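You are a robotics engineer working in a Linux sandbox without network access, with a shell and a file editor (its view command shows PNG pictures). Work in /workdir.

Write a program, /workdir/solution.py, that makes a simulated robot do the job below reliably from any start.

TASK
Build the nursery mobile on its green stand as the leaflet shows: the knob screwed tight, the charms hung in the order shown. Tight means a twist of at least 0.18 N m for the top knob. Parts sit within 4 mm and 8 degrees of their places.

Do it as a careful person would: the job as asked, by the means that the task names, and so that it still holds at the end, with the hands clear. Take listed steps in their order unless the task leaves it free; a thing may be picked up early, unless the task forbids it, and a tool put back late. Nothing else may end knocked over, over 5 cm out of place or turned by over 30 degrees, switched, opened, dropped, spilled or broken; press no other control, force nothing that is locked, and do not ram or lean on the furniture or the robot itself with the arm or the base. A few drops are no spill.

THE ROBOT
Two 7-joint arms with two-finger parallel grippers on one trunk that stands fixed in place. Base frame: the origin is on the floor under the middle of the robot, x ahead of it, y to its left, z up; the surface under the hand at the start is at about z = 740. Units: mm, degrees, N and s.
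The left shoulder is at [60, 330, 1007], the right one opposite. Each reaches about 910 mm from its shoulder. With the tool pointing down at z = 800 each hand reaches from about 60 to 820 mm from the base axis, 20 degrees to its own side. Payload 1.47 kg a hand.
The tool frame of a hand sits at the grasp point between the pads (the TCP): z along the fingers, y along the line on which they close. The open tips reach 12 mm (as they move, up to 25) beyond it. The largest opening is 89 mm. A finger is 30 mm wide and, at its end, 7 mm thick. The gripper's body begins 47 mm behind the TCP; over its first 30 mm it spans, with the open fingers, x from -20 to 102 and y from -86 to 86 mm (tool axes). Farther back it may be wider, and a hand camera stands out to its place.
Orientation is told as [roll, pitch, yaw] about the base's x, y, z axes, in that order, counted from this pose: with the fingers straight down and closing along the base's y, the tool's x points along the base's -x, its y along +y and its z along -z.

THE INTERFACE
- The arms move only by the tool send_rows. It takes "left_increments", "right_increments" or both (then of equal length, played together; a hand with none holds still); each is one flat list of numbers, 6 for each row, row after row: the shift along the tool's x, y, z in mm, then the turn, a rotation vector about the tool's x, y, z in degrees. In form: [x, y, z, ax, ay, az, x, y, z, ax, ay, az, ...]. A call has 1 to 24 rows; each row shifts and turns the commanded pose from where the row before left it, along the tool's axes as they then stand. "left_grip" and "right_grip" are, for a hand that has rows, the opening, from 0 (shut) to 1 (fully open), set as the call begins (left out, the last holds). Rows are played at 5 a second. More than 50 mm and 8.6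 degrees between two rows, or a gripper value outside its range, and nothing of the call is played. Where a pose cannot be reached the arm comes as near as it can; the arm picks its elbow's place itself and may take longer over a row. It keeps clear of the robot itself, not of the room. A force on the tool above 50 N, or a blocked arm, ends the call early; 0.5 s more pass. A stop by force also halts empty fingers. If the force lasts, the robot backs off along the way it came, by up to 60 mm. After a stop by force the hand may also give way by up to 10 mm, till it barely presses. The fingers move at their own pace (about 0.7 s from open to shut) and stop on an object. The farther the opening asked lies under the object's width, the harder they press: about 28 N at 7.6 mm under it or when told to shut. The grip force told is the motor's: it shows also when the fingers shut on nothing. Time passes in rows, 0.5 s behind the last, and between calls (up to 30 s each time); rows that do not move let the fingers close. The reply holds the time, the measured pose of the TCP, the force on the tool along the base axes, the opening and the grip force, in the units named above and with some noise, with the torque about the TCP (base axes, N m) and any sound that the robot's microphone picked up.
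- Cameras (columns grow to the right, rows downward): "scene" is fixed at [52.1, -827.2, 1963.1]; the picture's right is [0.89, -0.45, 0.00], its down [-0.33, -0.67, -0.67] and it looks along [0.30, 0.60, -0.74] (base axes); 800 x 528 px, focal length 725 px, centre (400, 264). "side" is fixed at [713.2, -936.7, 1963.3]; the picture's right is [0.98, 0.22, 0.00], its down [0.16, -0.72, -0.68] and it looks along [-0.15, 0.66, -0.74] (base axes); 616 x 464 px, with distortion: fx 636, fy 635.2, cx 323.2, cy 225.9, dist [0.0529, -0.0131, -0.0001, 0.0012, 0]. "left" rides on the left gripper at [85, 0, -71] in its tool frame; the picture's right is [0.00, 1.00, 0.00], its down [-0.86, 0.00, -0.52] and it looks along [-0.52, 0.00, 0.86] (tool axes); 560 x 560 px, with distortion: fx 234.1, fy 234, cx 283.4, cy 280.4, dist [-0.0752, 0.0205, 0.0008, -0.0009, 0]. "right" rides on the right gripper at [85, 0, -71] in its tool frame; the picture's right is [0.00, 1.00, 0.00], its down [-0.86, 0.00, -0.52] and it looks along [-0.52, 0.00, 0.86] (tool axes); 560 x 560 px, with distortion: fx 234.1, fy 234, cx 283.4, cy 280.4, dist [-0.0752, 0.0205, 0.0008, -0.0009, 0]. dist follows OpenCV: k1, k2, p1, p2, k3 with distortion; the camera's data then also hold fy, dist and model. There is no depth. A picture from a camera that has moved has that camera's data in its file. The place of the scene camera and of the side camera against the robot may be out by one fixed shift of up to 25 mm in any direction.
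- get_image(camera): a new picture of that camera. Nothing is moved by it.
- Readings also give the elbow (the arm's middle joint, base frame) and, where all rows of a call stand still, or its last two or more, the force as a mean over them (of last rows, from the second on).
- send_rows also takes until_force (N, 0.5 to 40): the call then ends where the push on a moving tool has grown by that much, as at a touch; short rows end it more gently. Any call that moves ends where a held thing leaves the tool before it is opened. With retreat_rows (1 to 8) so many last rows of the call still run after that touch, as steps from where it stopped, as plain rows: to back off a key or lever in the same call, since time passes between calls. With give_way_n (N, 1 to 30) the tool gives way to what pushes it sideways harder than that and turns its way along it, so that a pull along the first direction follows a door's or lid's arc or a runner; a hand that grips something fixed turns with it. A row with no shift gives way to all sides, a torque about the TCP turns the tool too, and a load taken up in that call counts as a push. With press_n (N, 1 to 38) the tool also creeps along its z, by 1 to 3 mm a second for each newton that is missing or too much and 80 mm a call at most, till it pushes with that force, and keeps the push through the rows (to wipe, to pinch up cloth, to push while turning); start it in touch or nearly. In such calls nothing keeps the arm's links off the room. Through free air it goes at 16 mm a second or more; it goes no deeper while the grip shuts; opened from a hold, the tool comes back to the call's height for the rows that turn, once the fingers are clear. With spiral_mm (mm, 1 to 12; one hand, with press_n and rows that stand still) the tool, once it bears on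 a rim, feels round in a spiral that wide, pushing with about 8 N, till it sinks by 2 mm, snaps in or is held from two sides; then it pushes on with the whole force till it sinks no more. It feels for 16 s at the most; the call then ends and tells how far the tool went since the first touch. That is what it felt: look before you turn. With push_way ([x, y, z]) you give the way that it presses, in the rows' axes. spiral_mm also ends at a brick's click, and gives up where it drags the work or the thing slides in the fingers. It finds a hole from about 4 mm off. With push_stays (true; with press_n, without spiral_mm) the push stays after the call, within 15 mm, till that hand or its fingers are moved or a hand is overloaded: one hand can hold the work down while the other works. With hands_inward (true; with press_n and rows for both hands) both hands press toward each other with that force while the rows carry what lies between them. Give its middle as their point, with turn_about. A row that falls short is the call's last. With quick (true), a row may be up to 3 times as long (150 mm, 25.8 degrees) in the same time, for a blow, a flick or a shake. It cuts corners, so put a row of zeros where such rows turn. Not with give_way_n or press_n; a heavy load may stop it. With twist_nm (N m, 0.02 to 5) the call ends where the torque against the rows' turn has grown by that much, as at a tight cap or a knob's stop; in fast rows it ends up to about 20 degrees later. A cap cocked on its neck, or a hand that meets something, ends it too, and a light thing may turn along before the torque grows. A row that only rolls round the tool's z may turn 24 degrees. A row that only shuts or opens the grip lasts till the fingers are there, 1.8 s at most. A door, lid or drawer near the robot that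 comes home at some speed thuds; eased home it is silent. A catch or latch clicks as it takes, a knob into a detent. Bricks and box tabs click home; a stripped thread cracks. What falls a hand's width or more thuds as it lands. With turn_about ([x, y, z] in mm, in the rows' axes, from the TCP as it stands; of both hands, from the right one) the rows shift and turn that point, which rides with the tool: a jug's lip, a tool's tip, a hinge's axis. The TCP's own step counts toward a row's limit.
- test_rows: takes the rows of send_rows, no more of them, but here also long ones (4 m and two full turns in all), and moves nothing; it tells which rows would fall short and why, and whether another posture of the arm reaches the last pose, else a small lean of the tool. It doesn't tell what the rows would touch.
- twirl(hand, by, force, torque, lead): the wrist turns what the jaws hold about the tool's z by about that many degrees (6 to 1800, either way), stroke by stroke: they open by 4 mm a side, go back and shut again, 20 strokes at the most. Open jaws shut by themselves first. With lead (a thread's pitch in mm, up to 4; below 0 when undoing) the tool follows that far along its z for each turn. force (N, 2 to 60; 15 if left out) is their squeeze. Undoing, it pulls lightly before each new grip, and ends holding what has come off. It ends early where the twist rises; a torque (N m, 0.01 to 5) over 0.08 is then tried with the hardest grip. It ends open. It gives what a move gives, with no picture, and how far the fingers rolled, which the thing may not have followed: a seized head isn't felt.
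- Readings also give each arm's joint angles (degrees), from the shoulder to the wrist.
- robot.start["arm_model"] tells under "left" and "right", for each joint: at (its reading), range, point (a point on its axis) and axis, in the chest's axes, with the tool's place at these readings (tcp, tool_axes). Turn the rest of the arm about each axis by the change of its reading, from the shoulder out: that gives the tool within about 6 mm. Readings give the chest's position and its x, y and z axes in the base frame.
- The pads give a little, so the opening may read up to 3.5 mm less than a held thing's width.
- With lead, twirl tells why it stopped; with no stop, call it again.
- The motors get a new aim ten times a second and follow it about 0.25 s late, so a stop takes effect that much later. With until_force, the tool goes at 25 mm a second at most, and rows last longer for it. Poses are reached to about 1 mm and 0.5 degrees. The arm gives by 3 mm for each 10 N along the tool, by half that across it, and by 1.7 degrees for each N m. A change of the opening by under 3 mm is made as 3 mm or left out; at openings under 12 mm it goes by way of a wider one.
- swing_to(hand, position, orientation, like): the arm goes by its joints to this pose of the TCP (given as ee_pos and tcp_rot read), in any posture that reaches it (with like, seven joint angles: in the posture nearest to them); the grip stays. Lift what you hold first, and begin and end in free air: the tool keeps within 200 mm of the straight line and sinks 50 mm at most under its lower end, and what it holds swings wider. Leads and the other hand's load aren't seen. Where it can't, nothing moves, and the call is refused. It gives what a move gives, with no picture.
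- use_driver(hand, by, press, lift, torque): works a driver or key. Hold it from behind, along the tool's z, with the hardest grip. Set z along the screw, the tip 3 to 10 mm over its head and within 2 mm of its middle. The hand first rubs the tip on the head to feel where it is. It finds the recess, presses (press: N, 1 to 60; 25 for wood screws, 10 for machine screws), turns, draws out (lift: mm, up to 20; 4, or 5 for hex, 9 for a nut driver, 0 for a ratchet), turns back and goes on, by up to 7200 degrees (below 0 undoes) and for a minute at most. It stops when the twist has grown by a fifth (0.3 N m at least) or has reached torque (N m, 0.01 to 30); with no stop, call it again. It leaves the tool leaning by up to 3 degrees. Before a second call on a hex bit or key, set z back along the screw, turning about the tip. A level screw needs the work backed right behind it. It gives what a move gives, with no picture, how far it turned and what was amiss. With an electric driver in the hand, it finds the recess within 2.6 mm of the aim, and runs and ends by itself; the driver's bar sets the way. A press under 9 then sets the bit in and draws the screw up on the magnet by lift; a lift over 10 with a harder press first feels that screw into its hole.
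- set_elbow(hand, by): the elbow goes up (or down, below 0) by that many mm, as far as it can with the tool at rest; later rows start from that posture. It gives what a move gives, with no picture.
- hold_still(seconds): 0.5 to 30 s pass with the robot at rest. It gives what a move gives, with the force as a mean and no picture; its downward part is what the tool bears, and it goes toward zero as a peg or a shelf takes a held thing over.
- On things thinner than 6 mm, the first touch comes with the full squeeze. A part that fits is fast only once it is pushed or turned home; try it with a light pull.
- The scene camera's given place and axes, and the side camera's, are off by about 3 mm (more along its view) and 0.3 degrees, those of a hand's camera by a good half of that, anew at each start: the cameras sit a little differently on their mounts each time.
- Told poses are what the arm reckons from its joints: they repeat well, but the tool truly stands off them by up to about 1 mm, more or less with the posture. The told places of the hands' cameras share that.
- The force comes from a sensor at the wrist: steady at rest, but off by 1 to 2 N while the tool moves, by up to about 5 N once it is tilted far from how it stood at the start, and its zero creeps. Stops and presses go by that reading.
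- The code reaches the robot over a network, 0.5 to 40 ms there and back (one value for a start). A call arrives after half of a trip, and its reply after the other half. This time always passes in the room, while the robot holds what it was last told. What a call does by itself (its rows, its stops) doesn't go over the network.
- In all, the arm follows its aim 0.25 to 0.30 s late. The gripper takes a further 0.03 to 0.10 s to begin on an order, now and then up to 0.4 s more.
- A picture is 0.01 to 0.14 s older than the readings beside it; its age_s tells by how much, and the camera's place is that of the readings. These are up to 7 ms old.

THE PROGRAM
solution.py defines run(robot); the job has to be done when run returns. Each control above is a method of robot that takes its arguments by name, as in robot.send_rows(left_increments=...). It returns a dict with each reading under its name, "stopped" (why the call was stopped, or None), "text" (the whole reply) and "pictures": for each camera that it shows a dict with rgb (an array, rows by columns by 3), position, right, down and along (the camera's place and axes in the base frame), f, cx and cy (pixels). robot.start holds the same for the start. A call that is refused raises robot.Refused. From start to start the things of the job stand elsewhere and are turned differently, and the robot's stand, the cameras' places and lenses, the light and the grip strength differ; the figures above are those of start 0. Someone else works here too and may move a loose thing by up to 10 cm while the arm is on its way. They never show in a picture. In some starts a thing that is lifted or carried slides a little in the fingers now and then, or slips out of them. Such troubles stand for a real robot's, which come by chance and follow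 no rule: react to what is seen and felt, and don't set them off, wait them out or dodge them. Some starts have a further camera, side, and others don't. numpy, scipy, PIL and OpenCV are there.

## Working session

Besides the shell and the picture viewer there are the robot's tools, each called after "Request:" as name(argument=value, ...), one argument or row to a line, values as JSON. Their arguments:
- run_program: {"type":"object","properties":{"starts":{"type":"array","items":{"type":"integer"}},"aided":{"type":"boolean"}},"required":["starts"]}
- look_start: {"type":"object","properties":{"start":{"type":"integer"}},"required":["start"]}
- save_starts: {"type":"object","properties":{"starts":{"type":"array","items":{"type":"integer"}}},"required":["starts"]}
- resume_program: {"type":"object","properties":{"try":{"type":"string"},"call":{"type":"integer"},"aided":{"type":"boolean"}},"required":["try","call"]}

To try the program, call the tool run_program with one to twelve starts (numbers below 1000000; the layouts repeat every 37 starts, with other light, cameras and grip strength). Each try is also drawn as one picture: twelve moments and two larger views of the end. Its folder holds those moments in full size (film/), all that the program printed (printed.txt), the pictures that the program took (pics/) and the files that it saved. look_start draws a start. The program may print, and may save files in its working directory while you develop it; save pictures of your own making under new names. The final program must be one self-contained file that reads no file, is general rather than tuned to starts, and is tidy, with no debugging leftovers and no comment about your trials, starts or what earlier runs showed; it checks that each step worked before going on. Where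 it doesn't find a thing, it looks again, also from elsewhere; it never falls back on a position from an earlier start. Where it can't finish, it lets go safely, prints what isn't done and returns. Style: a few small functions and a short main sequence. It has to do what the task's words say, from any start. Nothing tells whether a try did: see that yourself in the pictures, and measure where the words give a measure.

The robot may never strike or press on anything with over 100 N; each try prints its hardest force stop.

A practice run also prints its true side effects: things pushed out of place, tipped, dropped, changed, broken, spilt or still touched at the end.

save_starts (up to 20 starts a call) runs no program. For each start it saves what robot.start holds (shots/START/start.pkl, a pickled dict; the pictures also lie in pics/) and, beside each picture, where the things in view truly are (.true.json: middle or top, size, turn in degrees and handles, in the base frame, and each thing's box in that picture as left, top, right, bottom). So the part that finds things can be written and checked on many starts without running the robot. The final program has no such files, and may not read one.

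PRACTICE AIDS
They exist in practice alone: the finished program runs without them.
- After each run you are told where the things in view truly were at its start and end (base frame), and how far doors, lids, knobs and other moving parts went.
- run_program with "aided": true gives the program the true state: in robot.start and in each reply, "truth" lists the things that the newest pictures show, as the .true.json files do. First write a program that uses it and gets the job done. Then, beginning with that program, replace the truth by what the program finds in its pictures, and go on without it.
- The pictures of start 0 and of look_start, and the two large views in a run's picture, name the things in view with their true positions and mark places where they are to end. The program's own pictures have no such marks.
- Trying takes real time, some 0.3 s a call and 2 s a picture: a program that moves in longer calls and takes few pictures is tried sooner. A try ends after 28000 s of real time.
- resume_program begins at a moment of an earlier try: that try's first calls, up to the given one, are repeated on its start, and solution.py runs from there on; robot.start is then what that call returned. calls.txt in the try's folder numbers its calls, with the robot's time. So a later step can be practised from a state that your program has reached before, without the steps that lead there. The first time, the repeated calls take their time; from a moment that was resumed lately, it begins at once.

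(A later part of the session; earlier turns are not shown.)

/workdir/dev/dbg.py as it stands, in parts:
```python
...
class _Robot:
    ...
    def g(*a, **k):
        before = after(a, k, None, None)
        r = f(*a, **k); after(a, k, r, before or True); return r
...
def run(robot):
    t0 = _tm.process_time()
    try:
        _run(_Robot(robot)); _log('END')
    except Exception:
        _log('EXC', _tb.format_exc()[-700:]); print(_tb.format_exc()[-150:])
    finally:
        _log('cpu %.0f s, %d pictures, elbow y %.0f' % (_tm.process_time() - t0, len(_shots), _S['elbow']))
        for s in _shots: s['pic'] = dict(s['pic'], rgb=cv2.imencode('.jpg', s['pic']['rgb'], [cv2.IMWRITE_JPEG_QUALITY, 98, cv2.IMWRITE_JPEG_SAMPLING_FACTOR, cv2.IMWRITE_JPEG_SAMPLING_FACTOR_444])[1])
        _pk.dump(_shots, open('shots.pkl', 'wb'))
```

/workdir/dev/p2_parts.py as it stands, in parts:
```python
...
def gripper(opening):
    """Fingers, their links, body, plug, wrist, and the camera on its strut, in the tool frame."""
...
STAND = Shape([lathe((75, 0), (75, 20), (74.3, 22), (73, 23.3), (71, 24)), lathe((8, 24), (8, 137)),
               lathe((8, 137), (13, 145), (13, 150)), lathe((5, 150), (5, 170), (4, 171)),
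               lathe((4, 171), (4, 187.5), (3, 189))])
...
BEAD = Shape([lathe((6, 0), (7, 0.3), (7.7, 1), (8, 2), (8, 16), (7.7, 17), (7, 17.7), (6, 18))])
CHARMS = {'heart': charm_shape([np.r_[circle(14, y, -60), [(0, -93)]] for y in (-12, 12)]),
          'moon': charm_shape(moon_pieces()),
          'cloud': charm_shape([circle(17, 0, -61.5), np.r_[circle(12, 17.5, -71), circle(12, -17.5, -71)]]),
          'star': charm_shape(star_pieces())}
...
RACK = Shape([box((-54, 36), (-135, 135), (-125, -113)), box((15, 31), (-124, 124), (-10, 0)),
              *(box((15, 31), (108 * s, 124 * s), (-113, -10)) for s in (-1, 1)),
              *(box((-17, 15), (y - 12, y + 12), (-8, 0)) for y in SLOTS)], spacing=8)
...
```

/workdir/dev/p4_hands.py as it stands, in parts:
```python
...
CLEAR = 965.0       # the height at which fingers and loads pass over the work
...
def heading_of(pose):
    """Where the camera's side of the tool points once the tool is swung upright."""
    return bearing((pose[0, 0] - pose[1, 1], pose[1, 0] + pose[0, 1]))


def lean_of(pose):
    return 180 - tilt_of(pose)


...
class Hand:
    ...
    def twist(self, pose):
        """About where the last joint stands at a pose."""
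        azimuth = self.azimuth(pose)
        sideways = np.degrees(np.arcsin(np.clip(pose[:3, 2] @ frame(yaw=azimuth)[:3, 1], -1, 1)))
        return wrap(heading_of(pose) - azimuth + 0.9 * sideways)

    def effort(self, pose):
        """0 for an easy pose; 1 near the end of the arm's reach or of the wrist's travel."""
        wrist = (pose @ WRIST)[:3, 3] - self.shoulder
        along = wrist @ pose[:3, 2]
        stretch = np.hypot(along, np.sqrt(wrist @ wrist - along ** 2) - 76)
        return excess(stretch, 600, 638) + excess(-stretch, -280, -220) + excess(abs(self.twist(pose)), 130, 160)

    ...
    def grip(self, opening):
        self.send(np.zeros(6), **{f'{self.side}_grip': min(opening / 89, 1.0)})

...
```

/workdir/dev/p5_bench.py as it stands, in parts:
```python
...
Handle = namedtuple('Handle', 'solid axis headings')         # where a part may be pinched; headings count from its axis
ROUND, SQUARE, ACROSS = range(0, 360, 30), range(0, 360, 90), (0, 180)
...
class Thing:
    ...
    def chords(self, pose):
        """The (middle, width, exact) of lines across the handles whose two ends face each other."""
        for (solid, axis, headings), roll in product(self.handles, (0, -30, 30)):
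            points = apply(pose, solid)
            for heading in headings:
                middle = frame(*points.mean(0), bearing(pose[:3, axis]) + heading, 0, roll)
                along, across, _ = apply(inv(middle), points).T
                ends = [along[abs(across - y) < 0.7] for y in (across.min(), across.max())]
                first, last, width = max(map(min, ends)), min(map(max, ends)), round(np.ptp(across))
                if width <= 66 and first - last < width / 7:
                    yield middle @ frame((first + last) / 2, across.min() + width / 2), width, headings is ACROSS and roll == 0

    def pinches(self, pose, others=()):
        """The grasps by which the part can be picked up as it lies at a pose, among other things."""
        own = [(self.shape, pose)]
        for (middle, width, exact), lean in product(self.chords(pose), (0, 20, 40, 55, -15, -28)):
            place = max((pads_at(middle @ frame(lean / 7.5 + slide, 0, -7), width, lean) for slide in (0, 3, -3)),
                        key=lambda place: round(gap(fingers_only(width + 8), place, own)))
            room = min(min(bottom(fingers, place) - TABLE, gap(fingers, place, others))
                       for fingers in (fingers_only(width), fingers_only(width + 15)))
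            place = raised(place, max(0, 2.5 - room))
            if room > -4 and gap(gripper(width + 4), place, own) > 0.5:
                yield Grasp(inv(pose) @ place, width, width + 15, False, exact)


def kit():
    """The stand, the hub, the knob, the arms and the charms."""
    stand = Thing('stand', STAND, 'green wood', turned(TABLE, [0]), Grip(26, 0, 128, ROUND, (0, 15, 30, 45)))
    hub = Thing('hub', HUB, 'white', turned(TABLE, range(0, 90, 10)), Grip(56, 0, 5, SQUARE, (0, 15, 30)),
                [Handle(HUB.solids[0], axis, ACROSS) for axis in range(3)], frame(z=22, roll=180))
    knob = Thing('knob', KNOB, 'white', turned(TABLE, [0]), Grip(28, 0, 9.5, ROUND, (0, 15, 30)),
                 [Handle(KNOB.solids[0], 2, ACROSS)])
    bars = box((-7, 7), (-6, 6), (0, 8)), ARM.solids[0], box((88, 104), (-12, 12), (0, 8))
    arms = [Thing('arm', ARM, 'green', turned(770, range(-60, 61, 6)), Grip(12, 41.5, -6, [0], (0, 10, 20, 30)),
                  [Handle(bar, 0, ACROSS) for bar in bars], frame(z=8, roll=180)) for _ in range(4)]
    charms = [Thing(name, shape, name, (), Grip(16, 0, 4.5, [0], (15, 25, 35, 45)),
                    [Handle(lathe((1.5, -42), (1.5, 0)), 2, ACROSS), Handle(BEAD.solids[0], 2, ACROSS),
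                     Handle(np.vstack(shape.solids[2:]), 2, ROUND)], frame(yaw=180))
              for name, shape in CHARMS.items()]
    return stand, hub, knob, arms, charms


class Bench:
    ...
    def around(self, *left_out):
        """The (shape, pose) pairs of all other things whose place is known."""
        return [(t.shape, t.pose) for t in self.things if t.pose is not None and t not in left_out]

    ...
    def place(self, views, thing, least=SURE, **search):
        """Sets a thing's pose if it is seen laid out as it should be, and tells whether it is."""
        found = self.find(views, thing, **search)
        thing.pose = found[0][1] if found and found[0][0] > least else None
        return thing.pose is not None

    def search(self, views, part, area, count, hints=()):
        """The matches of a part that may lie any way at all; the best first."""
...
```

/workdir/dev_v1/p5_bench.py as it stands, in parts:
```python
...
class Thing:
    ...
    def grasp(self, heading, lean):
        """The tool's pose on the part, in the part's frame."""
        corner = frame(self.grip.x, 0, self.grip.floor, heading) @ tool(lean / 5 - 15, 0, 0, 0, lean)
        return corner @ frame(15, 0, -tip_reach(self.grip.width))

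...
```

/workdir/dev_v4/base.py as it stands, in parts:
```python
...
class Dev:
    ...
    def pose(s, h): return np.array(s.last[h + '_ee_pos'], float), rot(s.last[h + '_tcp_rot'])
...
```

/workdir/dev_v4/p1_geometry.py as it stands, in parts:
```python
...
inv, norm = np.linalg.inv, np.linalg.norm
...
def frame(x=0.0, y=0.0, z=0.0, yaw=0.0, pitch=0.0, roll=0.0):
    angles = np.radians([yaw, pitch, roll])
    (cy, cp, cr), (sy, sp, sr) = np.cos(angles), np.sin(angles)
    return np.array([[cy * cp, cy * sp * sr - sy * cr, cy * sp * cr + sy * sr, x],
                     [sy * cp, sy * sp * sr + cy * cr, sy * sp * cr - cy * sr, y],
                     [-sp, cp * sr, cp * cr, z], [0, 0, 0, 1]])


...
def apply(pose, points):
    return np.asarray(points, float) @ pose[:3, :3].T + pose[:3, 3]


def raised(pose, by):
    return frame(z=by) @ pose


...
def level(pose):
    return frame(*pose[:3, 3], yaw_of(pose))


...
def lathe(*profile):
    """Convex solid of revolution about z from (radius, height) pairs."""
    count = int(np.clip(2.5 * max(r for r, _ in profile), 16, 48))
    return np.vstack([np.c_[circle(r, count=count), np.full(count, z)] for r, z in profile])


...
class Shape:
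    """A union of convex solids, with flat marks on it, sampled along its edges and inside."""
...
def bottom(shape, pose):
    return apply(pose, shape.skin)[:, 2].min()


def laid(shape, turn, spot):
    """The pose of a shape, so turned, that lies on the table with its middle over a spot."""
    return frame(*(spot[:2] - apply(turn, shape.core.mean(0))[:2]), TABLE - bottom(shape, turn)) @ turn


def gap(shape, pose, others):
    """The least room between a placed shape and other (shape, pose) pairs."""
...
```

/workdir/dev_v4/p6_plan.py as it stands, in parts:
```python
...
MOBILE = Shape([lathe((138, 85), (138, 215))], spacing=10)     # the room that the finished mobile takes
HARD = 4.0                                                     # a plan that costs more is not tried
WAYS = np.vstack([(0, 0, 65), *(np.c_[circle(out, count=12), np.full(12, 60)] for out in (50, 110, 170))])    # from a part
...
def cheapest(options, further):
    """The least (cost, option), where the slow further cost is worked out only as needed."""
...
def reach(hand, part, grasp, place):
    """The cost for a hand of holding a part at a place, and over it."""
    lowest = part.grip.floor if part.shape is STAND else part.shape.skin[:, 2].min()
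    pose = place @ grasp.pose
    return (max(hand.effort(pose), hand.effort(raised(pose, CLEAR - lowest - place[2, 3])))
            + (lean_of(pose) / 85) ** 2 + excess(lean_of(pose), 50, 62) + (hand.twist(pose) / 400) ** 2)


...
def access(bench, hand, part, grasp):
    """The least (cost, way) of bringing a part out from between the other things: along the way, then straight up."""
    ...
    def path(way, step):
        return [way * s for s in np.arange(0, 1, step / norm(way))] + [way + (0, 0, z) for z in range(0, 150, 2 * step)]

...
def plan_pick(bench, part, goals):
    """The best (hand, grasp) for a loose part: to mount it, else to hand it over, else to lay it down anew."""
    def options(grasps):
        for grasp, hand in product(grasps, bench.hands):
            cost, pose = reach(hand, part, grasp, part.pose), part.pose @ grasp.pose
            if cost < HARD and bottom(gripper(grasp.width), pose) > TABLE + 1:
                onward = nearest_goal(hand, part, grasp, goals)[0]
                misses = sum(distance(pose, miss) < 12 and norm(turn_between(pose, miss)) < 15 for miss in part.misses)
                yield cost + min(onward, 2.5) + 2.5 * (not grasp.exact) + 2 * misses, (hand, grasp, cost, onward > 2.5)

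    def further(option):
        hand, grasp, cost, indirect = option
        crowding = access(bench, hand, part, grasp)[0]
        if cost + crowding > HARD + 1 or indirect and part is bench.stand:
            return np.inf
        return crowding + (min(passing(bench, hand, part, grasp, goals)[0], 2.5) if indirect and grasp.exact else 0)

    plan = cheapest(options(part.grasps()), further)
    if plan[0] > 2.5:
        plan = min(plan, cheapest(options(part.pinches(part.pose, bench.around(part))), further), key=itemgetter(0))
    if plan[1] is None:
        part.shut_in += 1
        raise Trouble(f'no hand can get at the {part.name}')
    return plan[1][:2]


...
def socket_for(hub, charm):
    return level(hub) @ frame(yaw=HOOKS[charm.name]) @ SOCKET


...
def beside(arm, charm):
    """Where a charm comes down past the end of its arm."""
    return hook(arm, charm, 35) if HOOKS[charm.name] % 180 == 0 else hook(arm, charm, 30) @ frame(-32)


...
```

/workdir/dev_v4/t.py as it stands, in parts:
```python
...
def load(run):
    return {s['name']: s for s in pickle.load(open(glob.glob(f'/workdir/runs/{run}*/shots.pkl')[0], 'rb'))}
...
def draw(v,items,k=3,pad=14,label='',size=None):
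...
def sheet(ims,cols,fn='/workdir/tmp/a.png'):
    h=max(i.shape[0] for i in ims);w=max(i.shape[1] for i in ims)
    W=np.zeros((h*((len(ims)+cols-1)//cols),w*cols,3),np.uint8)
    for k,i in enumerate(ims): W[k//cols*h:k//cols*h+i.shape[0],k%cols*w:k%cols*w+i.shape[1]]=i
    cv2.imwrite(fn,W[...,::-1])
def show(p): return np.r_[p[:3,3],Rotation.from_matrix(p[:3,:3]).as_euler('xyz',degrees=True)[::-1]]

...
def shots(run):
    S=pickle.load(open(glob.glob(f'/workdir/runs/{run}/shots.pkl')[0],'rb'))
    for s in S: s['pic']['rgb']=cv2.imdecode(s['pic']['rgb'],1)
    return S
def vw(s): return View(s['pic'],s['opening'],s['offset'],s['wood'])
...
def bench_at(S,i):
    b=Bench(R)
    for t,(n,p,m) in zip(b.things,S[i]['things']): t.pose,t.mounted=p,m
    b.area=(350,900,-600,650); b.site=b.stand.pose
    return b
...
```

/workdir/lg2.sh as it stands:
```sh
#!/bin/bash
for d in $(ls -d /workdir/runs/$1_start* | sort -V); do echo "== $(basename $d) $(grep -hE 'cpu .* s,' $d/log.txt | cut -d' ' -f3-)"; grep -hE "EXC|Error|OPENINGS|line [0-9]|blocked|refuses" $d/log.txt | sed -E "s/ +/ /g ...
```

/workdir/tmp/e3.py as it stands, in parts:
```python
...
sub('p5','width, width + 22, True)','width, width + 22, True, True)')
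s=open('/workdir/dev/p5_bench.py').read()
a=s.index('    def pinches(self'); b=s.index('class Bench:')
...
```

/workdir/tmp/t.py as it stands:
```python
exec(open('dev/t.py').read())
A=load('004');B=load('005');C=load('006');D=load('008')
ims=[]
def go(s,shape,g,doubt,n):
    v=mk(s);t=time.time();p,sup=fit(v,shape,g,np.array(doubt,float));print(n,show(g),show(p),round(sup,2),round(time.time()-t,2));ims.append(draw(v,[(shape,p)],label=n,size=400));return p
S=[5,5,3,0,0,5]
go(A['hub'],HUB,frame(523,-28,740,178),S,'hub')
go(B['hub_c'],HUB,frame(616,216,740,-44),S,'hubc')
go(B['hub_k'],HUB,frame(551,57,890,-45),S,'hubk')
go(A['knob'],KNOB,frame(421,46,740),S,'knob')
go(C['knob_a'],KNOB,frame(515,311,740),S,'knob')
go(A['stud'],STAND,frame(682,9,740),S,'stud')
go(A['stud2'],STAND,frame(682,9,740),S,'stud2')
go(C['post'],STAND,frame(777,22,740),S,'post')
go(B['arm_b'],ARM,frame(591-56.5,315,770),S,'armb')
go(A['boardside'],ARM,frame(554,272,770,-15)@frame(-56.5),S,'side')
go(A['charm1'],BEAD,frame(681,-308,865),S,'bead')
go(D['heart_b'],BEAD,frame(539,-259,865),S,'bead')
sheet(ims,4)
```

Request:
run_program(
  starts=[98,99,100,101,102,103,104,105,106,107],
)

```text
start 98: the program ran to its end; ended at 1142 s after 685 calls; force stops 0; side effects: none; picture: runs/038_start98/film.png
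truly, at the start (base frame, mm): mobile stand middle [656.0, 77.0, 835.0], turned 3.0 degrees; mobile hub middle [617.0, 274.0, 751.0], turned 74.0 degrees; mobile arm middle [705.0, 516.0, 766.0], turned -2.0 degrees; mobile arm middle [703.0, 466.0, 766.0], turned -2.0 degrees; mobile arm middle [701.0, 416.0, 766.0], turned -2.0 degrees; mobile arm middle [699.0, 366.0, 766.0], turned -2.0 degrees; star charm middle [569.0, -283.0, 828.0], turned -94.0 degrees; cloud charm middle [577.0, -151.0, 832.0], turned -94.0 degrees; moon charm middle [564.0, -348.0, 827.0], turned -94.0 degrees; heart charm middle [573.0, -217.0, 827.0], turned -94.0 degrees; top knob middle [539.0, 475.0, 756.0], turned -138.0 degrees; charm stand middle [561.0, -249.0, 804.0], turned 176.0 degrees; parts board middle [703.0, 441.0, 755.0], turned -92.0 degrees
truly, at the end (base frame, mm): mobile stand middle [654.0, 73.0, 835.0], turned -2.0 degrees; mobile hub middle [655.0, 73.0, 901.0], turned 19.0 degrees; mobile arm middle [630.0, 144.0, 908.0], turned 110.0 degrees; mobile arm middle [725.0, 98.0, 908.0], turned 20.0 degrees; mobile arm middle [584.0, 49.0, 908.0], turned -161.0 degrees; mobile arm middle [680.0, 3.0, 909.0], turned -70.0 degrees; star charm middle [696.0, -38.0, 883.0], turned -70.0 degrees; cloud charm middle [767.0, 113.0, 887.0], turned -70.0 degrees; moon charm middle [615.0, 189.0, 882.0], turned -70.0 degrees; heart charm middle [541.0, 33.0, 882.0], turned -71.0 degrees; top knob middle [654.0, 73.0, 935.0], turned -136.0 degrees
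the arm is not where it should be
the right hand met something on its way
the cloud has slipped out of the fingers

start 99: the program ran to its end; ended at 843 s after 504 calls; force stops 0; side effects: none; picture: runs/038_start99/film.png
truly, at the start (base frame, mm): mobile stand middle [742.0, 8.0, 835.0], turned -35.0 degrees; mobile hub middle [501.0, 221.0, 751.0], turned -173.0 degrees; mobile arm middle [641.0, 345.0, 766.0], turned 5.0 degrees; mobile arm middle [645.0, 295.0, 766.0], turned 5.0 degrees; mobile arm middle [650.0, 245.0, 766.0], turned 5.0 degrees; mobile arm middle [654.0, 196.0, 766.0], turned 5.0 degrees; star charm middle [728.0, -299.0, 828.0], turned -96.0 degrees; cloud charm middle [742.0, -168.0, 832.0], turned -96.0 degrees; moon charm middle [721.0, -365.0, 827.0], turned -96.0 degrees; heart charm middle [735.0, -234.0, 827.0], turned -96.0 degrees; top knob middle [592.0, 470.0, 756.0], turned -160.0 degrees; end knob middle [560.0, -726.0, 761.0], turned 28.0 degrees; knob rest middle [560.0, -760.0, 747.0], turned -90.0 degrees; ribbon rod middle [675.0, -759.0, 766.0], turned 90.0 degrees; rod rest middle [710.0, -760.0, 750.0], turned -90.0 degrees; ribbon rod middle [745.0, -759.0, 766.0], turned 90.0 degrees
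truly, at the end (base frame, mm): mobile stand middle [576.0, -1.0, 835.0], turned -36.0 degrees; mobile hub middle [576.0, -2.0, 901.0], turned 103.0 degrees; mobile arm middle [559.0, 71.0, 908.0], turned 104.0 degrees; mobile arm middle [649.0, 14.0, 908.0], turned 12.0 degrees; mobile arm middle [503.0, -19.0, 908.0], turned -167.0 degrees; mobile arm middle [594.0, -74.0, 908.0], turned -76.0 degrees; star charm middle [605.0, -118.0, 883.0], turned -76.0 degrees; cloud charm middle [694.0, 24.0, 887.0], turned -77.0 degrees; moon charm middle [548.0, 117.0, 882.0], turned -77.0 degrees; heart charm middle [460.0, -30.0, 882.0], turned -76.0 degrees; top knob middle [576.0, -1.0, 935.0], turned -160.0 degrees
the thread of the knob has not caught

start 100: the program ran to its end; ended at 796 s after 458 calls; force stops 0; side effects: none; picture: runs/038_start100/film.png
truly, at the start (base frame, mm): mobile stand middle [657.0, 85.0, 835.0], turned -4.0 degrees; mobile hub middle [621.0, 274.0, 751.0], turned -83.0 degrees; mobile arm middle [547.0, 524.0, 766.0], turned 3.0 degrees; mobile arm middle [550.0, 474.0, 766.0], turned 3.0 degrees; mobile arm middle [553.0, 424.0, 766.0], turned 3.0 degrees; mobile arm middle [556.0, 374.0, 766.0], turned 3.0 degrees; star charm middle [587.0, -199.0, 828.0], turned -112.0 degrees; cloud charm middle [637.0, -77.0, 832.0], turned -112.0 degrees; moon charm middle [562.0, -259.0, 827.0], turned -112.0 degrees; heart charm middle [612.0, -138.0, 827.0], turned -112.0 degrees; top knob middle [487.0, 257.0, 756.0], turned 80.0 degrees; charm stand middle [590.0, -164.0, 804.0], turned 158.0 degrees; parts board middle [553.0, 449.0, 755.0], turned -87.0 degrees
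truly, at the end (base frame, mm): mobile stand middle [646.0, 141.0, 835.0], turned -4.0 degrees; mobile hub middle [646.0, 141.0, 901.0], turned -150.0 degrees; mobile arm middle [609.0, 206.0, 908.0], turned 119.0 degrees; mobile arm middle [710.0, 179.0, 908.0], turned 31.0 degrees; mobile arm middle [582.0, 102.0, 908.0], turned -149.0 degrees; mobile arm middle [684.0, 76.0, 908.0], turned -59.0 degrees; star charm middle [707.0, 38.0, 883.0], turned -60.0 degrees; cloud charm middle [750.0, 203.0, 887.0], turned -61.0 degrees; moon charm middle [587.0, 247.0, 882.0], turned -56.0 degrees; heart charm middle [543.0, 80.0, 882.0], turned -59.0 degrees; top knob middle [646.0, 141.0, 935.0], turned 94.0 degrees; parts board middle [553.0, 449.0, 755.0], turned -87.0 degrees; end knob middle [510.0, -626.0, 761.0], turned 28.0 degrees

start 101: the program ran to its end; ended at 1093 s after 672 calls; force stops 0; side effects: none; picture: runs/038_start101/film.png
truly, at the start (base frame, mm): mobile stand middle [482.0, 79.0, 835.0], turned 156.0 degrees; mobile hub middle [639.0, 91.0, 751.0], turned -7.0 degrees; mobile arm middle [679.0, 389.0, 766.0], turned -14.0 degrees; mobile arm middle [667.0, 340.0, 766.0], turned -14.0 degrees; mobile arm middle [654.0, 292.0, 766.0], turned -14.0 degrees; mobile arm middle [642.0, 243.0, 766.0], turned -14.0 degrees; star charm middle [550.0, -323.0, 828.0], turned -101.0 degrees; cloud charm middle [575.0, -193.0, 832.0], turned -101.0 degrees; moon charm middle [538.0, -387.0, 827.0], turned -101.0 degrees; heart charm middle [563.0, -258.0, 827.0], turned -101.0 degrees; top knob middle [421.0, 337.0, 756.0], turned 147.0 degrees; charm stand middle [547.0, -289.0, 804.0], turned 169.0 degrees; parts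 board middle [662.0, 315.0, 755.0], turned -104.0 degrees
truly, at the end (base frame, mm): mobile stand middle [481.0, 80.0, 835.0], turned 152.0 degrees; mobile hub middle [480.0, 80.0, 901.0], turned -80.0 degrees; mobile arm middle [554.0, 92.0, 908.0], turned 10.0 degrees; mobile arm middle [468.0, 153.0, 908.0], turned 99.0 degrees; mobile arm middle [493.0, 6.0, 908.0], turned -80.0 degrees; mobile arm middle [406.0, 68.0, 908.0], turned -172.0 degrees; star charm middle [502.0, -37.0, 883.0], turned -83.0 degrees; cloud charm middle [600.0, 101.0, 887.0], turned -80.0 degrees; moon charm middle [461.0, 201.0, 882.0], turned -81.0 degrees; heart charm middle [362.0, 61.0, 882.0], turned -81.0 degrees; top knob middle [481.0, 80.0, 935.0], turned 162.0 degrees; charm stand middle [547.0, -289.0, 804.0], turned 169.0 degrees
the arm has slipped out of the fingers
the moon has slipped out of the fingers

start 102: the program ran to its end; ended at 794 s after 476 calls; force stops 0; side effects: none; picture: runs/038_start102/film.png
truly, at the start (base frame, mm): mobile stand middle [536.0, -104.0, 835.0], turned 26.0 degrees; mobile hub middle [427.0, 60.0, 751.0], turned 99.0 degrees; mobile arm middle [625.0, 278.0, 766.0], turned 1.0 degrees; mobile arm middle [626.0, 228.0, 766.0], turned 1.0 degrees; mobile arm middle [627.0, 178.0, 766.0], turned 1.0 degrees; mobile arm middle [628.0, 128.0, 766.0], turned 1.0 degrees; star charm middle [570.0, -392.0, 828.0], turned -58.0 degrees; cloud charm middle [501.0, -279.0, 832.0], turned -58.0 degrees; moon charm middle [605.0, -447.0, 827.0], turned -58.0 degrees; heart charm middle [536.0, -335.0, 827.0], turned -58.0 degrees; top knob middle [606.0, 48.0, 756.0], turned 158.0 degrees; parts board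 middle [628.0, 203.0, 755.0], turned -89.0 degrees; charm stand middle [545.0, -369.0, 804.0], turned -148.0 degrees; nursery mobile leaflet middle [845.0, 212.0, 873.0], turned -94.0 degrees
truly, at the end (base frame, mm): mobile stand middle [441.0, -60.0, 835.0], turned 24.0 degrees; mobile hub middle [441.0, -60.0, 901.0], turned -5.0 degrees; mobile arm middle [448.0, 14.0, 908.0], turned 85.0 degrees; mobile arm middle [516.0, -66.0, 908.0], turned -4.0 degrees; mobile arm middle [367.0, -54.0, 908.0], turned 176.0 degrees; mobile arm middle [434.0, -135.0, 908.0], turned -95.0 degrees; star charm middle [431.0, -181.0, 883.0], turned -95.0 degrees; cloud charm middle [560.0, -70.0, 887.0], turned -95.0 degrees; moon charm middle [452.0, 60.0, 882.0], turned -95.0 degrees; heart charm middle [321.0, -50.0, 882.0], turned -94.0 degrees; top knob middle [441.0, -60.0, 935.0], turned -147.0 degrees; charm stand middle [545.0, -369.0, 804.0], turned -148.0 degrees

start 103: the program ran to its end; ended at 868 s after 539 calls; force stops 0; side effects: none; picture: runs/038_start103/film.png
truly, at the start (base frame, mm): mobile stand middle [688.0, 64.0, 835.0], turned -105.0 degrees; mobile hub middle [522.0, -78.0, 751.0], turned -79.0 degrees; mobile arm middle [777.0, 357.0, 766.0], turned -3.0 degrees; mobile arm middle [774.0, 307.0, 766.0], turned -3.0 degrees; mobile arm middle [771.0, 257.0, 766.0], turned -3.0 degrees; mobile arm middle [768.0, 207.0, 766.0], turned -3.0 degrees; star charm middle [622.0, -384.0, 828.0], turned -87.0 degrees; cloud charm middle [615.0, -252.0, 832.0], turned -87.0 degrees; moon charm middle [626.0, -449.0, 827.0], turned -87.0 degrees; heart charm middle [619.0, -318.0, 827.0], turned -87.0 degrees;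 top knob middle [603.0, 286.0, 756.0], turned 127.0 degrees; end knob middle [560.0, -776.0, 761.0], turned 28.0 degrees; knob rest middle [560.0, -810.0, 747.0], turned -90.0 degrees; ribbon rod middle [675.0, -809.0, 766.0], turned 90.0 degrees; ribbon rod middle [745.0, -809.0, 766.0], turned 90.0 degrees; rod rest middle [710.0, -810.0, 750.0], turned -90.0 degrees
truly, at the end (base frame, mm): mobile stand middle [620.0, -13.0, 835.0], turned -109.0 degrees; mobile hub middle [620.0, -13.0, 901.0], turned -78.0 degrees; mobile arm middle [603.0, 60.0, 908.0], turned 103.0 degrees; mobile arm middle [693.0, 3.0, 908.0], turned 12.0 degrees; mobile arm middle [547.0, -29.0, 908.0], turned -168.0 degrees; mobile arm middle [636.0, -86.0, 908.0], turned -77.0 degrees; star charm middle [646.0, -130.0, 883.0], turned -77.0 degrees; cloud charm middle [736.0, 12.0, 887.0], turned -78.0 degrees; moon charm middle [592.0, 104.0, 882.0], turned -77.0 degrees; heart charm middle [502.0, -38.0, 883.0], turned -78.0 degrees; top knob middle [620.0, -13.0, 935.0], turned 172.0 degrees; charm stand middle [611.0, -351.0, 804.0], turned -177.0 degrees
the stand has not stayed in its place

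start 104: the program ran to its end; ended at 858 s after 512 calls; force stops 0; side effects: none; picture: runs/038_start104/film.png
truly, at the start (base frame, mm): mobile stand middle [655.0, 4.0, 835.0], turned 87.0 degrees; mobile hub middle [511.0, 130.0, 751.0], turned 18.0 degrees; mobile arm middle [670.0, 362.0, 766.0], turned 10.0 degrees; mobile arm middle [678.0, 313.0, 766.0], turned 10.0 degrees; mobile arm middle [687.0, 264.0, 766.0], turned 10.0 degrees; mobile arm middle [696.0, 214.0, 766.0], turned 10.0 degrees; star charm middle [614.0, -299.0, 828.0], turned -113.0 degrees; cloud charm middle [665.0, -178.0, 832.0], turned -113.0 degrees; moon charm middle [589.0, -360.0, 827.0], turned -113.0 degrees; heart charm middle [640.0, -238.0, 827.0], turned -113.0 degrees; top knob middle [416.0, 154.0, 756.0], turned 115.0 degrees; charm stand middle [618.0, -265.0, 804.0], turned 157.0 degrees; parts board middle [684.0, 289.0, 755.0], turned -80.0 degrees
truly, at the end (base frame, mm): mobile stand middle [529.0, 1.0, 835.0], turned 87.0 degrees; mobile hub middle [529.0, 1.0, 901.0], turned 9.0 degrees; mobile arm middle [518.0, 75.0, 908.0], turned 99.0 degrees; mobile arm middle [603.0, 13.0, 908.0], turned 10.0 degrees; mobile arm middle [455.0, -13.0, 908.0], turned -169.0 degrees; mobile arm middle [541.0, -73.0, 908.0], turned -80.0 degrees; star charm middle [550.0, -117.0, 883.0], turned -81.0 degrees; cloud charm middle [648.0, 21.0, 887.0], turned -80.0 degrees; moon charm middle [510.0, 119.0, 882.0], turned -79.0 degrees; heart charm middle [411.0, -20.0, 882.0], turned -78.0 degrees; top knob middle [529.0, 1.0, 935.0], turned 176.0 degrees

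start 105: the program ran to its end; ended at 806 s after 473 calls; force stops 0; side effects: none; picture: runs/038_start105/film.png
truly, at the start (base frame, mm): mobile stand middle [650.0, 135.0, 835.0], turned -177.0 degrees; mobile hub middle [646.0, 519.0, 751.0], turned 35.0 degrees; mobile arm middle [759.0, 421.0, 766.0], turned -7.0 degrees; mobile arm middle [753.0, 372.0, 766.0], turned -7.0 degrees; mobile arm middle [747.0, 322.0, 766.0], turned -7.0 degrees; mobile arm middle [742.0, 272.0, 766.0], turned -7.0 degrees; star charm middle [711.0, -177.0, 828.0], turned -103.0 degrees; cloud charm middle [739.0, -48.0, 832.0], turned -103.0 degrees; moon charm middle [696.0, -241.0, 827.0], turned -103.0 degrees; heart charm middle [725.0, -113.0, 827.0], turned -103.0 degrees; top knob middle [554.0, 321.0, 756.0], turned 106.0 degrees; end knob middle [610.0, -676.0, 761.0], turned 28.0 degrees; knob rest middle [610.0, -710.0, 747.0], turned -90.0 degrees
truly, at the end (base frame, mm): mobile stand middle [604.0, 138.0, 835.0], turned -180.0 degrees; mobile hub middle [604.0, 138.0, 901.0], turned -70.0 degrees; mobile arm middle [674.0, 163.0, 908.0], turned 20.0 degrees; mobile arm middle [578.0, 208.0, 908.0], turned 111.0 degrees; mobile arm middle [630.0, 68.0, 908.0], turned -69.0 degrees; mobile arm middle [533.0, 112.0, 908.0], turned -160.0 degrees; star charm middle [646.0, 26.0, 883.0], turned -69.0 degrees; cloud charm middle [715.0, 178.0, 887.0], turned -68.0 degrees; moon charm middle [561.0, 251.0, 882.0], turned -68.0 degrees; heart charm middle [491.0, 97.0, 882.0], turned -71.0 degrees; top knob middle [604.0, 138.0, 935.0], turned 174.0 degrees

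start 106: the program ran to its end; ended at 1478 s after 948 calls; force stops 0; side effects: none; picture: runs/038_start106/film.png
truly, at the start (base frame, mm): mobile stand middle [660.0, -36.0, 835.0], turned 113.0 degrees; mobile hub middle [507.0, 129.0, 751.0], turned -26.0 degrees; mobile arm middle [637.0, 300.0, 766.0], turned 10.0 degrees; mobile arm middle [646.0, 251.0, 766.0], turned 10.0 degrees; mobile arm middle [655.0, 202.0, 766.0], turned 10.0 degrees; mobile arm middle [664.0, 153.0, 766.0], turned 10.0 degrees; star charm middle [659.0, -346.0, 828.0], turned -109.0 degrees; cloud charm middle [702.0, -221.0, 832.0], turned -109.0 degrees; moon charm middle [637.0, -408.0, 827.0], turned -109.0 degrees; heart charm middle [680.0, -283.0, 827.0], turned -109.0 degrees; top knob middle [507.0, -67.0, 756.0], turned 142.0 degrees; charm stand middle [660.0, -311.0, 804.0], turned 161.0 degrees
truly, at the end (base frame, mm): mobile stand middle [549.0, -36.0, 835.0], turned 109.0 degrees; mobile hub middle [549.0, -36.0, 901.0], turned -83.0 degrees; mobile arm middle [538.0, 38.0, 908.0], turned 99.0 degrees; mobile arm middle [623.0, -26.0, 908.0], turned 8.0 degrees; mobile arm middle [475.0, -46.0, 908.0], turned -172.0 degrees; mobile arm middle [560.0, -110.0, 908.0], turned -81.0 degrees; star charm middle [568.0, -156.0, 883.0], turned -79.0 degrees; cloud charm middle [667.0, -19.0, 887.0], turned -82.0 degrees; moon charm middle [698.0, -389.0, 754.0], turned -73.0 degrees; heart charm middle [430.0, -53.0, 883.0], turned -85.0 degrees; top knob middle [549.0, -36.0, 935.0], turned -36.0 degrees
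the moon has slipped out of the fingers
no hand can get at the moon
no hand can get at the moon
no hand can get at the moon
no hand can get at the moon
no hand can get at the moon
no hand can get at the moon
no hand can get at the moon
no hand can get at the moon
no hand can get at the moon
no hand can get at the moon
no hand can get at the moon
not done: the moon is not in its place

start 107: the program ran to its end; ended at 829 s after 491 calls; force stops 0; side effects: none; picture: runs/038_start107/film.png
truly, at the start (base frame, mm): mobile stand middle [609.0, -71.0, 835.0], turned -61.0 degrees; mobile hub middle [467.0, 349.0, 751.0], turned -54.0 degrees; mobile arm middle [671.0, 284.0, 766.0], turned -19.0 degrees; mobile arm middle [655.0, 237.0, 766.0], turned -19.0 degrees; mobile arm middle [639.0, 190.0, 766.0], turned -19.0 degrees; mobile arm middle [623.0, 142.0, 766.0], turned -19.0 degrees; star charm middle [595.0, -374.0, 828.0], turned -96.0 degrees; cloud charm middle [609.0, -243.0, 832.0], turned -96.0 degrees; moon charm middle [588.0, -439.0, 827.0], turned -96.0 degrees; heart charm middle [602.0, -308.0, 827.0], turned -96.0 degrees; top knob middle [475.0, 232.0, 756.0], turned -97.0 degrees; charm stand middle [588.0, -340.0, 804.0], turned 174.0 degrees
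truly, at the end (base frame, mm): mobile stand middle [531.0, -19.0, 835.0], turned -64.0 degrees; mobile hub middle [531.0, -19.0, 901.0], turned -174.0 degrees; mobile arm middle [525.0, 55.0, 908.0], turned 95.0 degrees; mobile arm middle [606.0, -11.0, 908.0], turned 7.0 degrees; mobile arm middle [457.0, -28.0, 908.0], turned -173.0 degrees; mobile arm middle [539.0, -94.0, 908.0], turned -84.0 degrees; star charm middle [545.0, -139.0, 883.0], turned -84.0 degrees; cloud charm middle [650.0, -6.0, 887.0], turned -83.0 degrees; moon charm middle [520.0, 100.0, 882.0], turned -84.0 degrees; heart charm middle [412.0, -33.0, 882.0], turned -84.0 degrees; top knob middle [531.0, -19.0, 935.0], turned -69.0 degrees; charm stand middle [588.0, -340.0, 804.0], turned 174.0 degrees
```

```bash
cd /workdir && ./lg2.sh 038; grep -h ELBOW runs/038_*/log.txt | grep -v wake | cut -c1-220 | head
```

```text
== 038_start98 cpu 87 s, 109 pictures, elbow y 444
== 038_start99 c504 cpu 46 s, 84 pictures, elbow y 391
== 038_start100 c458 cpu 37 s, 75 pictures, elbow y 546
== 038_start101 cpu 75 s, 101 pictures, elbow y 400
== 038_start102 c476 cpu 47 s, 75 pictures, elbow y 339
== 038_start103 c539 cpu 57 s, 87 pictures, elbow y 390
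== 038_start104 c512 cpu 42 s, 77 pictures, elbow y 435
== 038_start105 c473 cpu 38 s, 74 pictures, elbow y 441
== 038_start106 cpu 179 s, 187 pictures, elbow y 372
== 038_start107 c491 cpu 42 s, 74 pictures, elbow y 401
```

```bash
cd /workdir && grep -E "slipped|LOCATE" runs/038_start106/log.txt | sed -E 's/ +/ /g' | cut -c1-150 | head -4; grep -B2 slipped runs/038_start106/log.txt | head -1 | cut -c1-150; cat > tmp/m30.py <<'E'
exec(open('/workdir/dev/t.py').read())
import re
S=shots('038_start106'); l=[x for x in open('runs/038_start106/log.txt') if 'LOCATE' in x][-1]
i=int(re.search(r'#(\d+)',l)[1]); p=frame(*map(float,re.search(r'\[(.*)\]',l)[1].split()))
b=bench_at(S,i); m=b.charms[1]; m.pose=p; m.handled=True
if __name__=='__main__':
    print(show(inv(b.rack.pose)@p), apply(inv(b.rack.pose)@p,[(0,0,-68)]))
    sheet([draw(vw(s),[(m.shape,p)],size=330,pad=45) for s in S[i-3:i+1]],4)
E
python3 tmp/m30.py; . ./L.sh; grep -nE "TROUBLE" runs/038_start98/log.txt runs/038_start99/log.txt | sed -E 's/ +/ /g' | cut -c1-190
```

```text
 118.9 c71 LOCATE #13 knob [ 506. -275.7 740. 0.8 0. 0. ]
 751.4 c436 TROUBLE #66 ('the moon has slipped out of the fingers',) ['look_at', 'travel', 'move', 'send'] last match 0.94
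 804.0 c475 LOCATE #76 moon [ 734.7 -378.7 749.8 142.6 77.1 126.6]
 860.5 c514 LOCATE #86 moon [ 734.1 -378.1 749.5 -133.1 83.2 -150.7]
 751.4 c436     send_rows right {} [ 600.  -395.2 1028.2] F [-0.4, 0.7, -0.5] w 0.0 J [ -8   2   3 109  -4  54  16] stopped in row 6 (right hand): the
[  82.46  -38.34 -115.1   168.73   78.6   133.3 ] [[  27.96  -77.94 -105.88]]
runs/038_start98/log.txt:29: 161.7 c116 TROUBLE #21 ('the arm is not where it should be',) ['fetch', 'take', 'pick', 'sight'] last match 0.00
runs/038_start98/log.txt:108: 831.0 c468 TROUBLE #72 ('the right hand met something on its way',) ['hang_charms', 'hang_charm', 'thread_in', 'feel'] last match 0.84
runs/038_start98/log.txt:130: 945.3 c555 TROUBLE #85 ('the cloud has slipped out of the fingers',) ['look_at', 'travel', 'move', 'send'] last match 1.00
runs/038_start99/log.txt:74: 386.2 c273 TROUBLE #47 ('the thread of the knob has not caught',) ['build', 'start_knob'] last match 0.91
```

View /workdir/tmp/a.png

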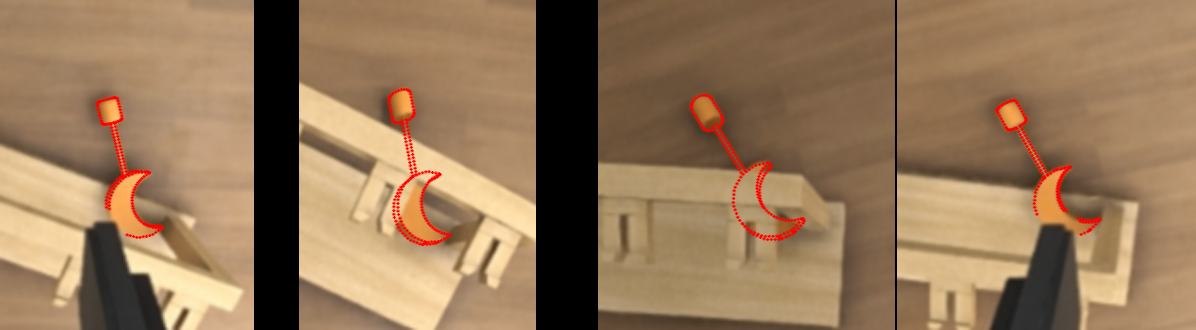

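```bash
cd /workdir && cat > tmp/m31.py <<'E'
import os; os.environ['OMP_NUM_THREADS']=os.environ['OPENBLAS_NUM_THREADS']='1'
exec(open('/workdir/dev/t.py').read())
from multiprocessing import Pool
if not os.path.exists('tmp/ends.pkl'):
    E=[]
    for f in sorted(glob.glob('runs/03[268]_*')):
        S=pickle.load(open(f+'/shots.pkl','rb')); k=max(i for i,s in enumerate(S) if all(p is not None for n,p,m in s['things'] if n not in CHARMS)); E.append(dict(things=S[k]['things']))
    pickle.dump(E,open('tmp/ends.pkl','wb'))
E=pickle.load(open('tmp/ends.pkl','rb'))
def make(seed):
    rng=np.random.default_rng(seed); b=bench_at(E,seed%len(E)); c=b.charms[rng.integers(4)]; c.mounted=False; c.handled=True
    for o in b.charms:
        if o is not c and not o.mounted: o.pose=None
    while True:
        if seed<1000: spot=apply(b.rack.pose,(rng.normal(-35,55),rng.uniform(-140,140),0))
        else: spot=apply(b.stand.pose,(*rng.normal(0,90,2),0))
        yaw,f=rng.uniform(0,360),rng.choice([0,180]); best=None
        oth=[(Shape(RACK.solids[:1],spacing=4),b.rack.pose),(Shape(STAND.solids[:1]),b.stand.pose)]
        for pitch in range(66,114,6):
            for roll in (0,15,-15):
                p=laid(c.shape,frame(yaw=yaw,pitch=pitch)@frame(yaw=f+roll),spot)
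                while gap(c.shape,p,oth)<0: p=raised(p,1.5)
                z=apply(p,c.shape.core.mean(0))[2]
                if best is None or z<best[0]: best=z,p
        if gap(c.shape,best[1],b.around(c))>-0.5: c.pose=best[1]; return b,c
def cached(seed):
    fn=f'tmp/cases/{seed}.pkl'
    if not os.path.exists(fn):
        b,c=make(seed); pickle.dump(([dict(things=[(t.name,t.pose,t.mounted) for t in b.things])],c.name),open(fn,'wb'))
    S,name=pickle.load(open(fn,'rb')); b=bench_at(S,0); c=[t for t in b.charms if t.name==name][0]; c.handled=True
    b.area=(b.leaflet.pose[0,3]-440,900,-600,650)
    return b,c
def one(seed):
    b,c=cached(seed); t=time.process_time()
    try: h,g=plan_pick(b,c,[beside(socket_for(b.hub.pose,c),c)]); r='exact' if g.exact else 'rough'
    except Trouble: r='none'
    return seed,r,time.process_time()-t
if __name__=='__main__':
    os.makedirs('tmp/cases',exist_ok=True)
    seeds=[int(a) for a in sys.argv[1:]] or [*range(120),*range(1000,1060)]
    res=Pool(2).map(one,seeds,1)
    print(Counter((s<1000,r) for s,r,_ in res),'cpu',np.percentile([t for *_,t in res],[50,90,100]))
    for s,r,_ in res:
        if r=='none':
            b,c=cached(s); ref=b.rack.pose if s<1000 else level(b.hub.pose)
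            print(s,c.name,'at',c.pose[:3,3].round(),'bead',apply(inv(ref)@c.pose,(0,0,9)).round(),'plate',apply(inv(ref)@c.pose,(0,0,-68)).round())
E
time python3 tmp/m31.py
```

```text
Counter({(True, 'exact'): 78, (False, 'exact'): 34, (True, 'rough'): 29, (False, 'rough'): 18, (True, 'none'): 13, (False, 'none'): 8}) cpu [ 2.65  8.15 12.92]
6 moon at [ 656. -297.  763.] bead [  20.  -16. -100.] plate [  85.  -54. -116.]
7 star at [ 527. -171.  762.] bead [ -10.  129. -104.] plate [ -22.   53. -104.]
11 heart at [ 694. -213.  757.] bead [  92.   55. -108.] plate [  24.   20. -108.]
21 moon at [ 697. -264.  752.] bead [  89.   85. -114.] plate [  22.   48. -105.]
32 star at [ 603. -260.  760.] bead [   2.   18. -105.] plate [   8.  -58. -105.]
49 heart at [ 628. -412.  760.] bead [  -3.  -69. -104.] plate [  55.  -18. -112.]
56 moon at [ 585. -159.  765.] bead [-22.  87. -98.] plate [  -9.  162. -114.]
69 heart at [ 634. -325.  766.] bead [-40.  49. -98.] plate [  -9.  119. -107.]
75 cloud at [ 531. -290.  766.] bead [-27. -15. -98.] plate [ -10.   60. -106.]
76 cloud at [ 570. -341.  761.] bead [  20.    5. -102.] plate [  70.   61. -118.]
109 cloud at [ 605. -227.  765.] bead [-10. 121. -99.] plate [  35.   59. -107.]
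112 heart at [ 672. -165.  757.] bead [  75.   89. -108.] plate [  -2.   82. -108.]
117 heart at [ 673. -298.  766.] bead [-35.  60. -98.] plate [  30.   19. -107.]
1014 cloud at [ 637. -146.  769.] bead [  40. -160. -118.] plate [  15.  -91. -142.]
1015 cloud at [581. 141. 786.] bead [ -20.   37. -100.] plate [ -89.   25. -131.]
1019 moon at [634.  35. 753.] bead [  28. -152. -139.] plate [  28.  -77. -123.]
1029 cloud at [678.  98. 757.] bead [  84.  105. -135.] plate [  41.   43. -119.]
1035 heart at [606.  25. 772.] bead [  43.   15. -118.] plate [ -22.   57. -118.]
1043 cloud at [686. 110. 777.] bead [  59.  -42. -112.] plate [  34.   30. -120.]
1046 heart at [590.  62. 784.] bead [  32.   36. -103.] plate [  95.    4. -134.]
1050 moon at [671.  72. 775.] bead [  20.   11. -114.] plate [  40.  -62. -122.]
real	5m53.206s
user	11m23.523s
sys	0m3.150s
```

```bash
cd /workdir && python3 - <<'E'
exec(open('tmp/m30.py').read().split("if __name__")[0])
pickle.dump(([dict(things=[(t.name,t.pose,t.mounted) for t in b.things])],'moon'),open('tmp/cases/999.pkl','wb'))
E
cat > tmp/m32.py <<'E'
exec(open('tmp/m31.py').read().split("if __name__")[0])
src=open('dev/p5_bench.py').read()
V=sys.argv[1]
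if 'h' in V: src=src.replace("Handle(BEAD.solids[0], 2, ACROSS),","Handle(BEAD.solids[0], 2, ACROSS), Handle(lathe((1.5, -24), (1.5, -18)), 2, (20,-20,160,200)), Handle(BEAD.solids[0], 2, (20,-20,160,200)),").replace("first - last < width / 7","(first - last < width / 7 or width<24)")
if 'l' in V: src=src.replace("(0, 20, 40, 55, -15, -28)","(0, 10, 20, 30, 40, 48, 55, 61,-8,-15, -28)")
if 'r' in V: src=src.replace("(0, -30, 30)","(0, -15, 15, -30, 30, -45, 45)")
if 's' in V: src=src.replace("Handle(BEAD.solids[0], 2, ACROSS),","Handle(BEAD.solids[0], 2, ACROSS), Handle(BEAD.solids[0]+(0,0,15), 2, [0,180]),")
exec(src)
seeds=[999,6,7,11,21,32,49,56,69,75,76,109,112,117,1014,1015,1019,1029,1035,1043,1046,1050]
res=Pool(2).map(one,seeds,1); print(V,[s for s,r,_ in res if r!='none'],'cpu %.0f'%max(t for *_,t in res))
E
for v in h l r s hlr; do python3 tmp/m32.py $v; done
```

```text
h [6, 11, 49, 56, 69, 75, 117, 1015, 1019, 1029, 1046] cpu 18
l [7, 11, 69] cpu 8
r [11, 69] cpu 6
s [6, 7, 11, 49, 69] cpu 4
hlr [6, 7, 11, 49, 56, 69, 75, 76, 117, 1015, 1019, 1029, 1043, 1046] cpu 43
```

```bash
cd /workdir && rm -rf dev_v4 && cp -r dev dev_v4 && python3 - <<'E'
import sys; sys.path.insert(0,'dev'); from ed import sub
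sub('p5','''    def pinches(self, pose, others=()):
        """The grasps by which the part can be picked up as it lies at a pose, among other things."""
        own = [(self.shape, pose)]
        for (middle, width, exact), lean in product(self.chords(pose), (0, 20, 40, 55, -15, -28)):
''','''    def pinches(self, pose, others=(), aside=0, skew=0):
        """The grasps by which the part can be picked up as it lies among other things, if need be aside or askew."""
        own = [(self.shape, pose)]
        for (middle, width, exact), lean in product(self.chords(pose), (0, 20, 40, 55, -15, -28)):
            middle, width, exact = middle @ frame(aside, yaw=skew), width + abs(skew) // 3, exact and not (aside or skew)
''')
sub('p6','''        plan = min(plan, cheapest(options(part.pinches(part.pose, bench.around(part))), further), key=itemgetter(0))
''','''        plan = min(plan, cheapest(options(part.pinches(part.pose, bench.around(part))), further), key=itemgetter(0))
    for skew, aside in list(product((0, 20, -20), (0, 9, -9)))[1:]:
        if plan[1] is None:
            plan = cheapest(options(part.pinches(part.pose, bench.around(part), aside, skew)), further)
''')
sub('p6','''    lowest = part.grip.floor if part.shape is STAND else part.shape.skin[:, 2].min()
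    pose = place @ grasp.pose
    return (max(hand.effort(pose), hand.effort(raised(pose, CLEAR - lowest - place[2, 3])))''','''    lowest = place[2, 3] + part.grip.floor if part.shape is STAND else bottom(part.shape, place)
    pose = place @ grasp.pose
    return (max(hand.effort(pose), hand.effort(raised(pose, CLEAR - lowest - SLACK * (not grasp.exact))))''')
sub('p6','''HARD = 4.0 ''','''SLACK = 0
HARD = 4.0 ''')
E
cat > tmp/m32.py <<'E'
exec(open('tmp/m31.py').read().split("if __name__")[0])
SLACK=int(sys.argv[1])
seeds=[999,6,7,11,21,32,49,56,69,75,76,109,112,117,1014,1015,1019,1029,1035,1043,1046,1050]
res=Pool(2).map(one,seeds,1); print('left',[s for s,r,_ in res if r=='none'],'cpu %.0f'%max(t for *_,t in res))
E
python3 tmp/m32.py 0; python3 tmp/m32.py 80
```

```text
left [999, 109, 1014, 1050] cpu 11
left [999, 109, 1014, 1050] cpu 10
```

```bash
cd /workdir && cat > tmp/m33.py <<'E'
exec(open('tmp/m31.py').read().split("if __name__")[0])
b,c=cached(999); h=b.right
for skew,aside in product((0,20,-20,35,-35),(0,9,-9)):
    for g in c.pinches(c.pose,b.around(c),aside,skew):
        p=c.pose@g.pose; room=gap(gripper(g.opening),raised(p,10),b.around(c))
        if room>-3 and abs(h.twist(p))<150 and h.effort(p)<3:
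            print(skew,aside,g.width,p[:3,3].round(),'head %.0f lean %.0f room %.0f eff %.1f reach %.1f'%(heading_of(p),lean_of(p),room,h.effort(p),reach(h,c,g,c.pose)),['%.1f'%h.effort(raised(p,z)) for z in (100,150,225)],access(b,h,c,g))
E
python3 tmp/m33.py
```

```text
0 0 16 [ 743. -376.  767.] head 17 lean 0 room 4 eff 0.1 reach 7.1 ['0.2', '0.6', '7.1'] (np.float64(6.489144580666888), array([ 0.,  0., 65.]))
0 9 16 [ 752. -373.  767.] head 17 lean 0 room 7 eff 0.2 reach 10.8 ['0.5', '0.9', '10.8'] (np.float64(6.489144580666888), array([ 0.,  0., 65.]))
0 -9 16 [ 734. -379.  767.] head 17 lean 0 room -2 eff 0.0 reach 3.5 ['0.1', '0.3', '3.5'] (inf, array([ 0.,  0., 65.]))
0 -9 52 [ 669. -419.  780.] head 77 lean 55 room 1 eff 0.0 reach 0.7 ['0.0', '0.0', '0.0'] (np.float64(6.875553074568885), array([-25. , -43.3,  60. ]))
20 0 22 [ 743. -376.  767.] head 37 lean 0 room -1 eff 0.1 reach 7.1 ['0.2', '0.6', '7.1'] (inf, array([ 0.,  0., 65.]))
-20 0 22 [ 743. -376.  767.] head -3 lean 0 room -1 eff 0.1 reach 7.1 ['0.2', '0.6', '7.1'] (inf, array([ 0.,  0., 65.]))
-20 0 59 [ 672. -411.  780.] head 87 lean 55 room -3 eff 0.2 reach 1.0 ['0.2', '0.2', '0.3'] (inf, array([ 0.,  0., 65.]))
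-20 -9 59 [ 674. -423.  780.] head 87 lean 55 room 5 eff 0.2 reach 1.2 ['0.2', '0.2', '0.5'] (inf, array([ 0.,  0., 65.]))
35 0 27 [ 745. -374.  767.] head 52 lean 0 room 0 eff 0.1 reach 7.8 ['0.3', '0.6', '7.8'] (np.float64(10.00896038759132), array([-95.26, -55.  ,  60.  ]))
35 0 27 [ 745. -374.  767.] head -128 lean 0 room 1 eff 0.1 reach 8.0 ['0.3', '0.6', '7.8'] (np.float64(9.843784424267998), array([-95.26, -55.  ,  60.  ]))
35 0 27 [ 744. -375.  771.] head -128 lean 15 room -3 eff 0.0 reach 0.3 ['0.0', '0.0', '0.2'] (inf, array([ 0.,  0., 65.]))
35 -9 51 [ 655. -407.  780.] head 52 lean 55 room -1 eff 0.0 reach 0.7 ['0.0', '0.0', '0.0'] (inf, array([ 0.,  0., 65.]))
-35 0 27 [ 746. -377.  767.] head -18 lean 0 room 3 eff 0.1 reach 8.4 ['0.3', '0.7', '8.4'] (np.float64(6.489144580666888), array([ 0.,  0., 65.]))
-35 -9 63 [ 667. -416.  779.] head 42 lean 55 room -3 eff 0.0 reach 0.6 ['0.0', '0.0', '0.0'] (inf, array([ 0.,  0., 65.]))
-35 -9 64 [ 673. -419.  779.] head 72 lean 55 room 1 eff 0.0 reach 0.7 ['0.0', '0.0', '0.0'] (np.float64(6.799604740547292), array([-25. , -43.3,  60. ]))
```

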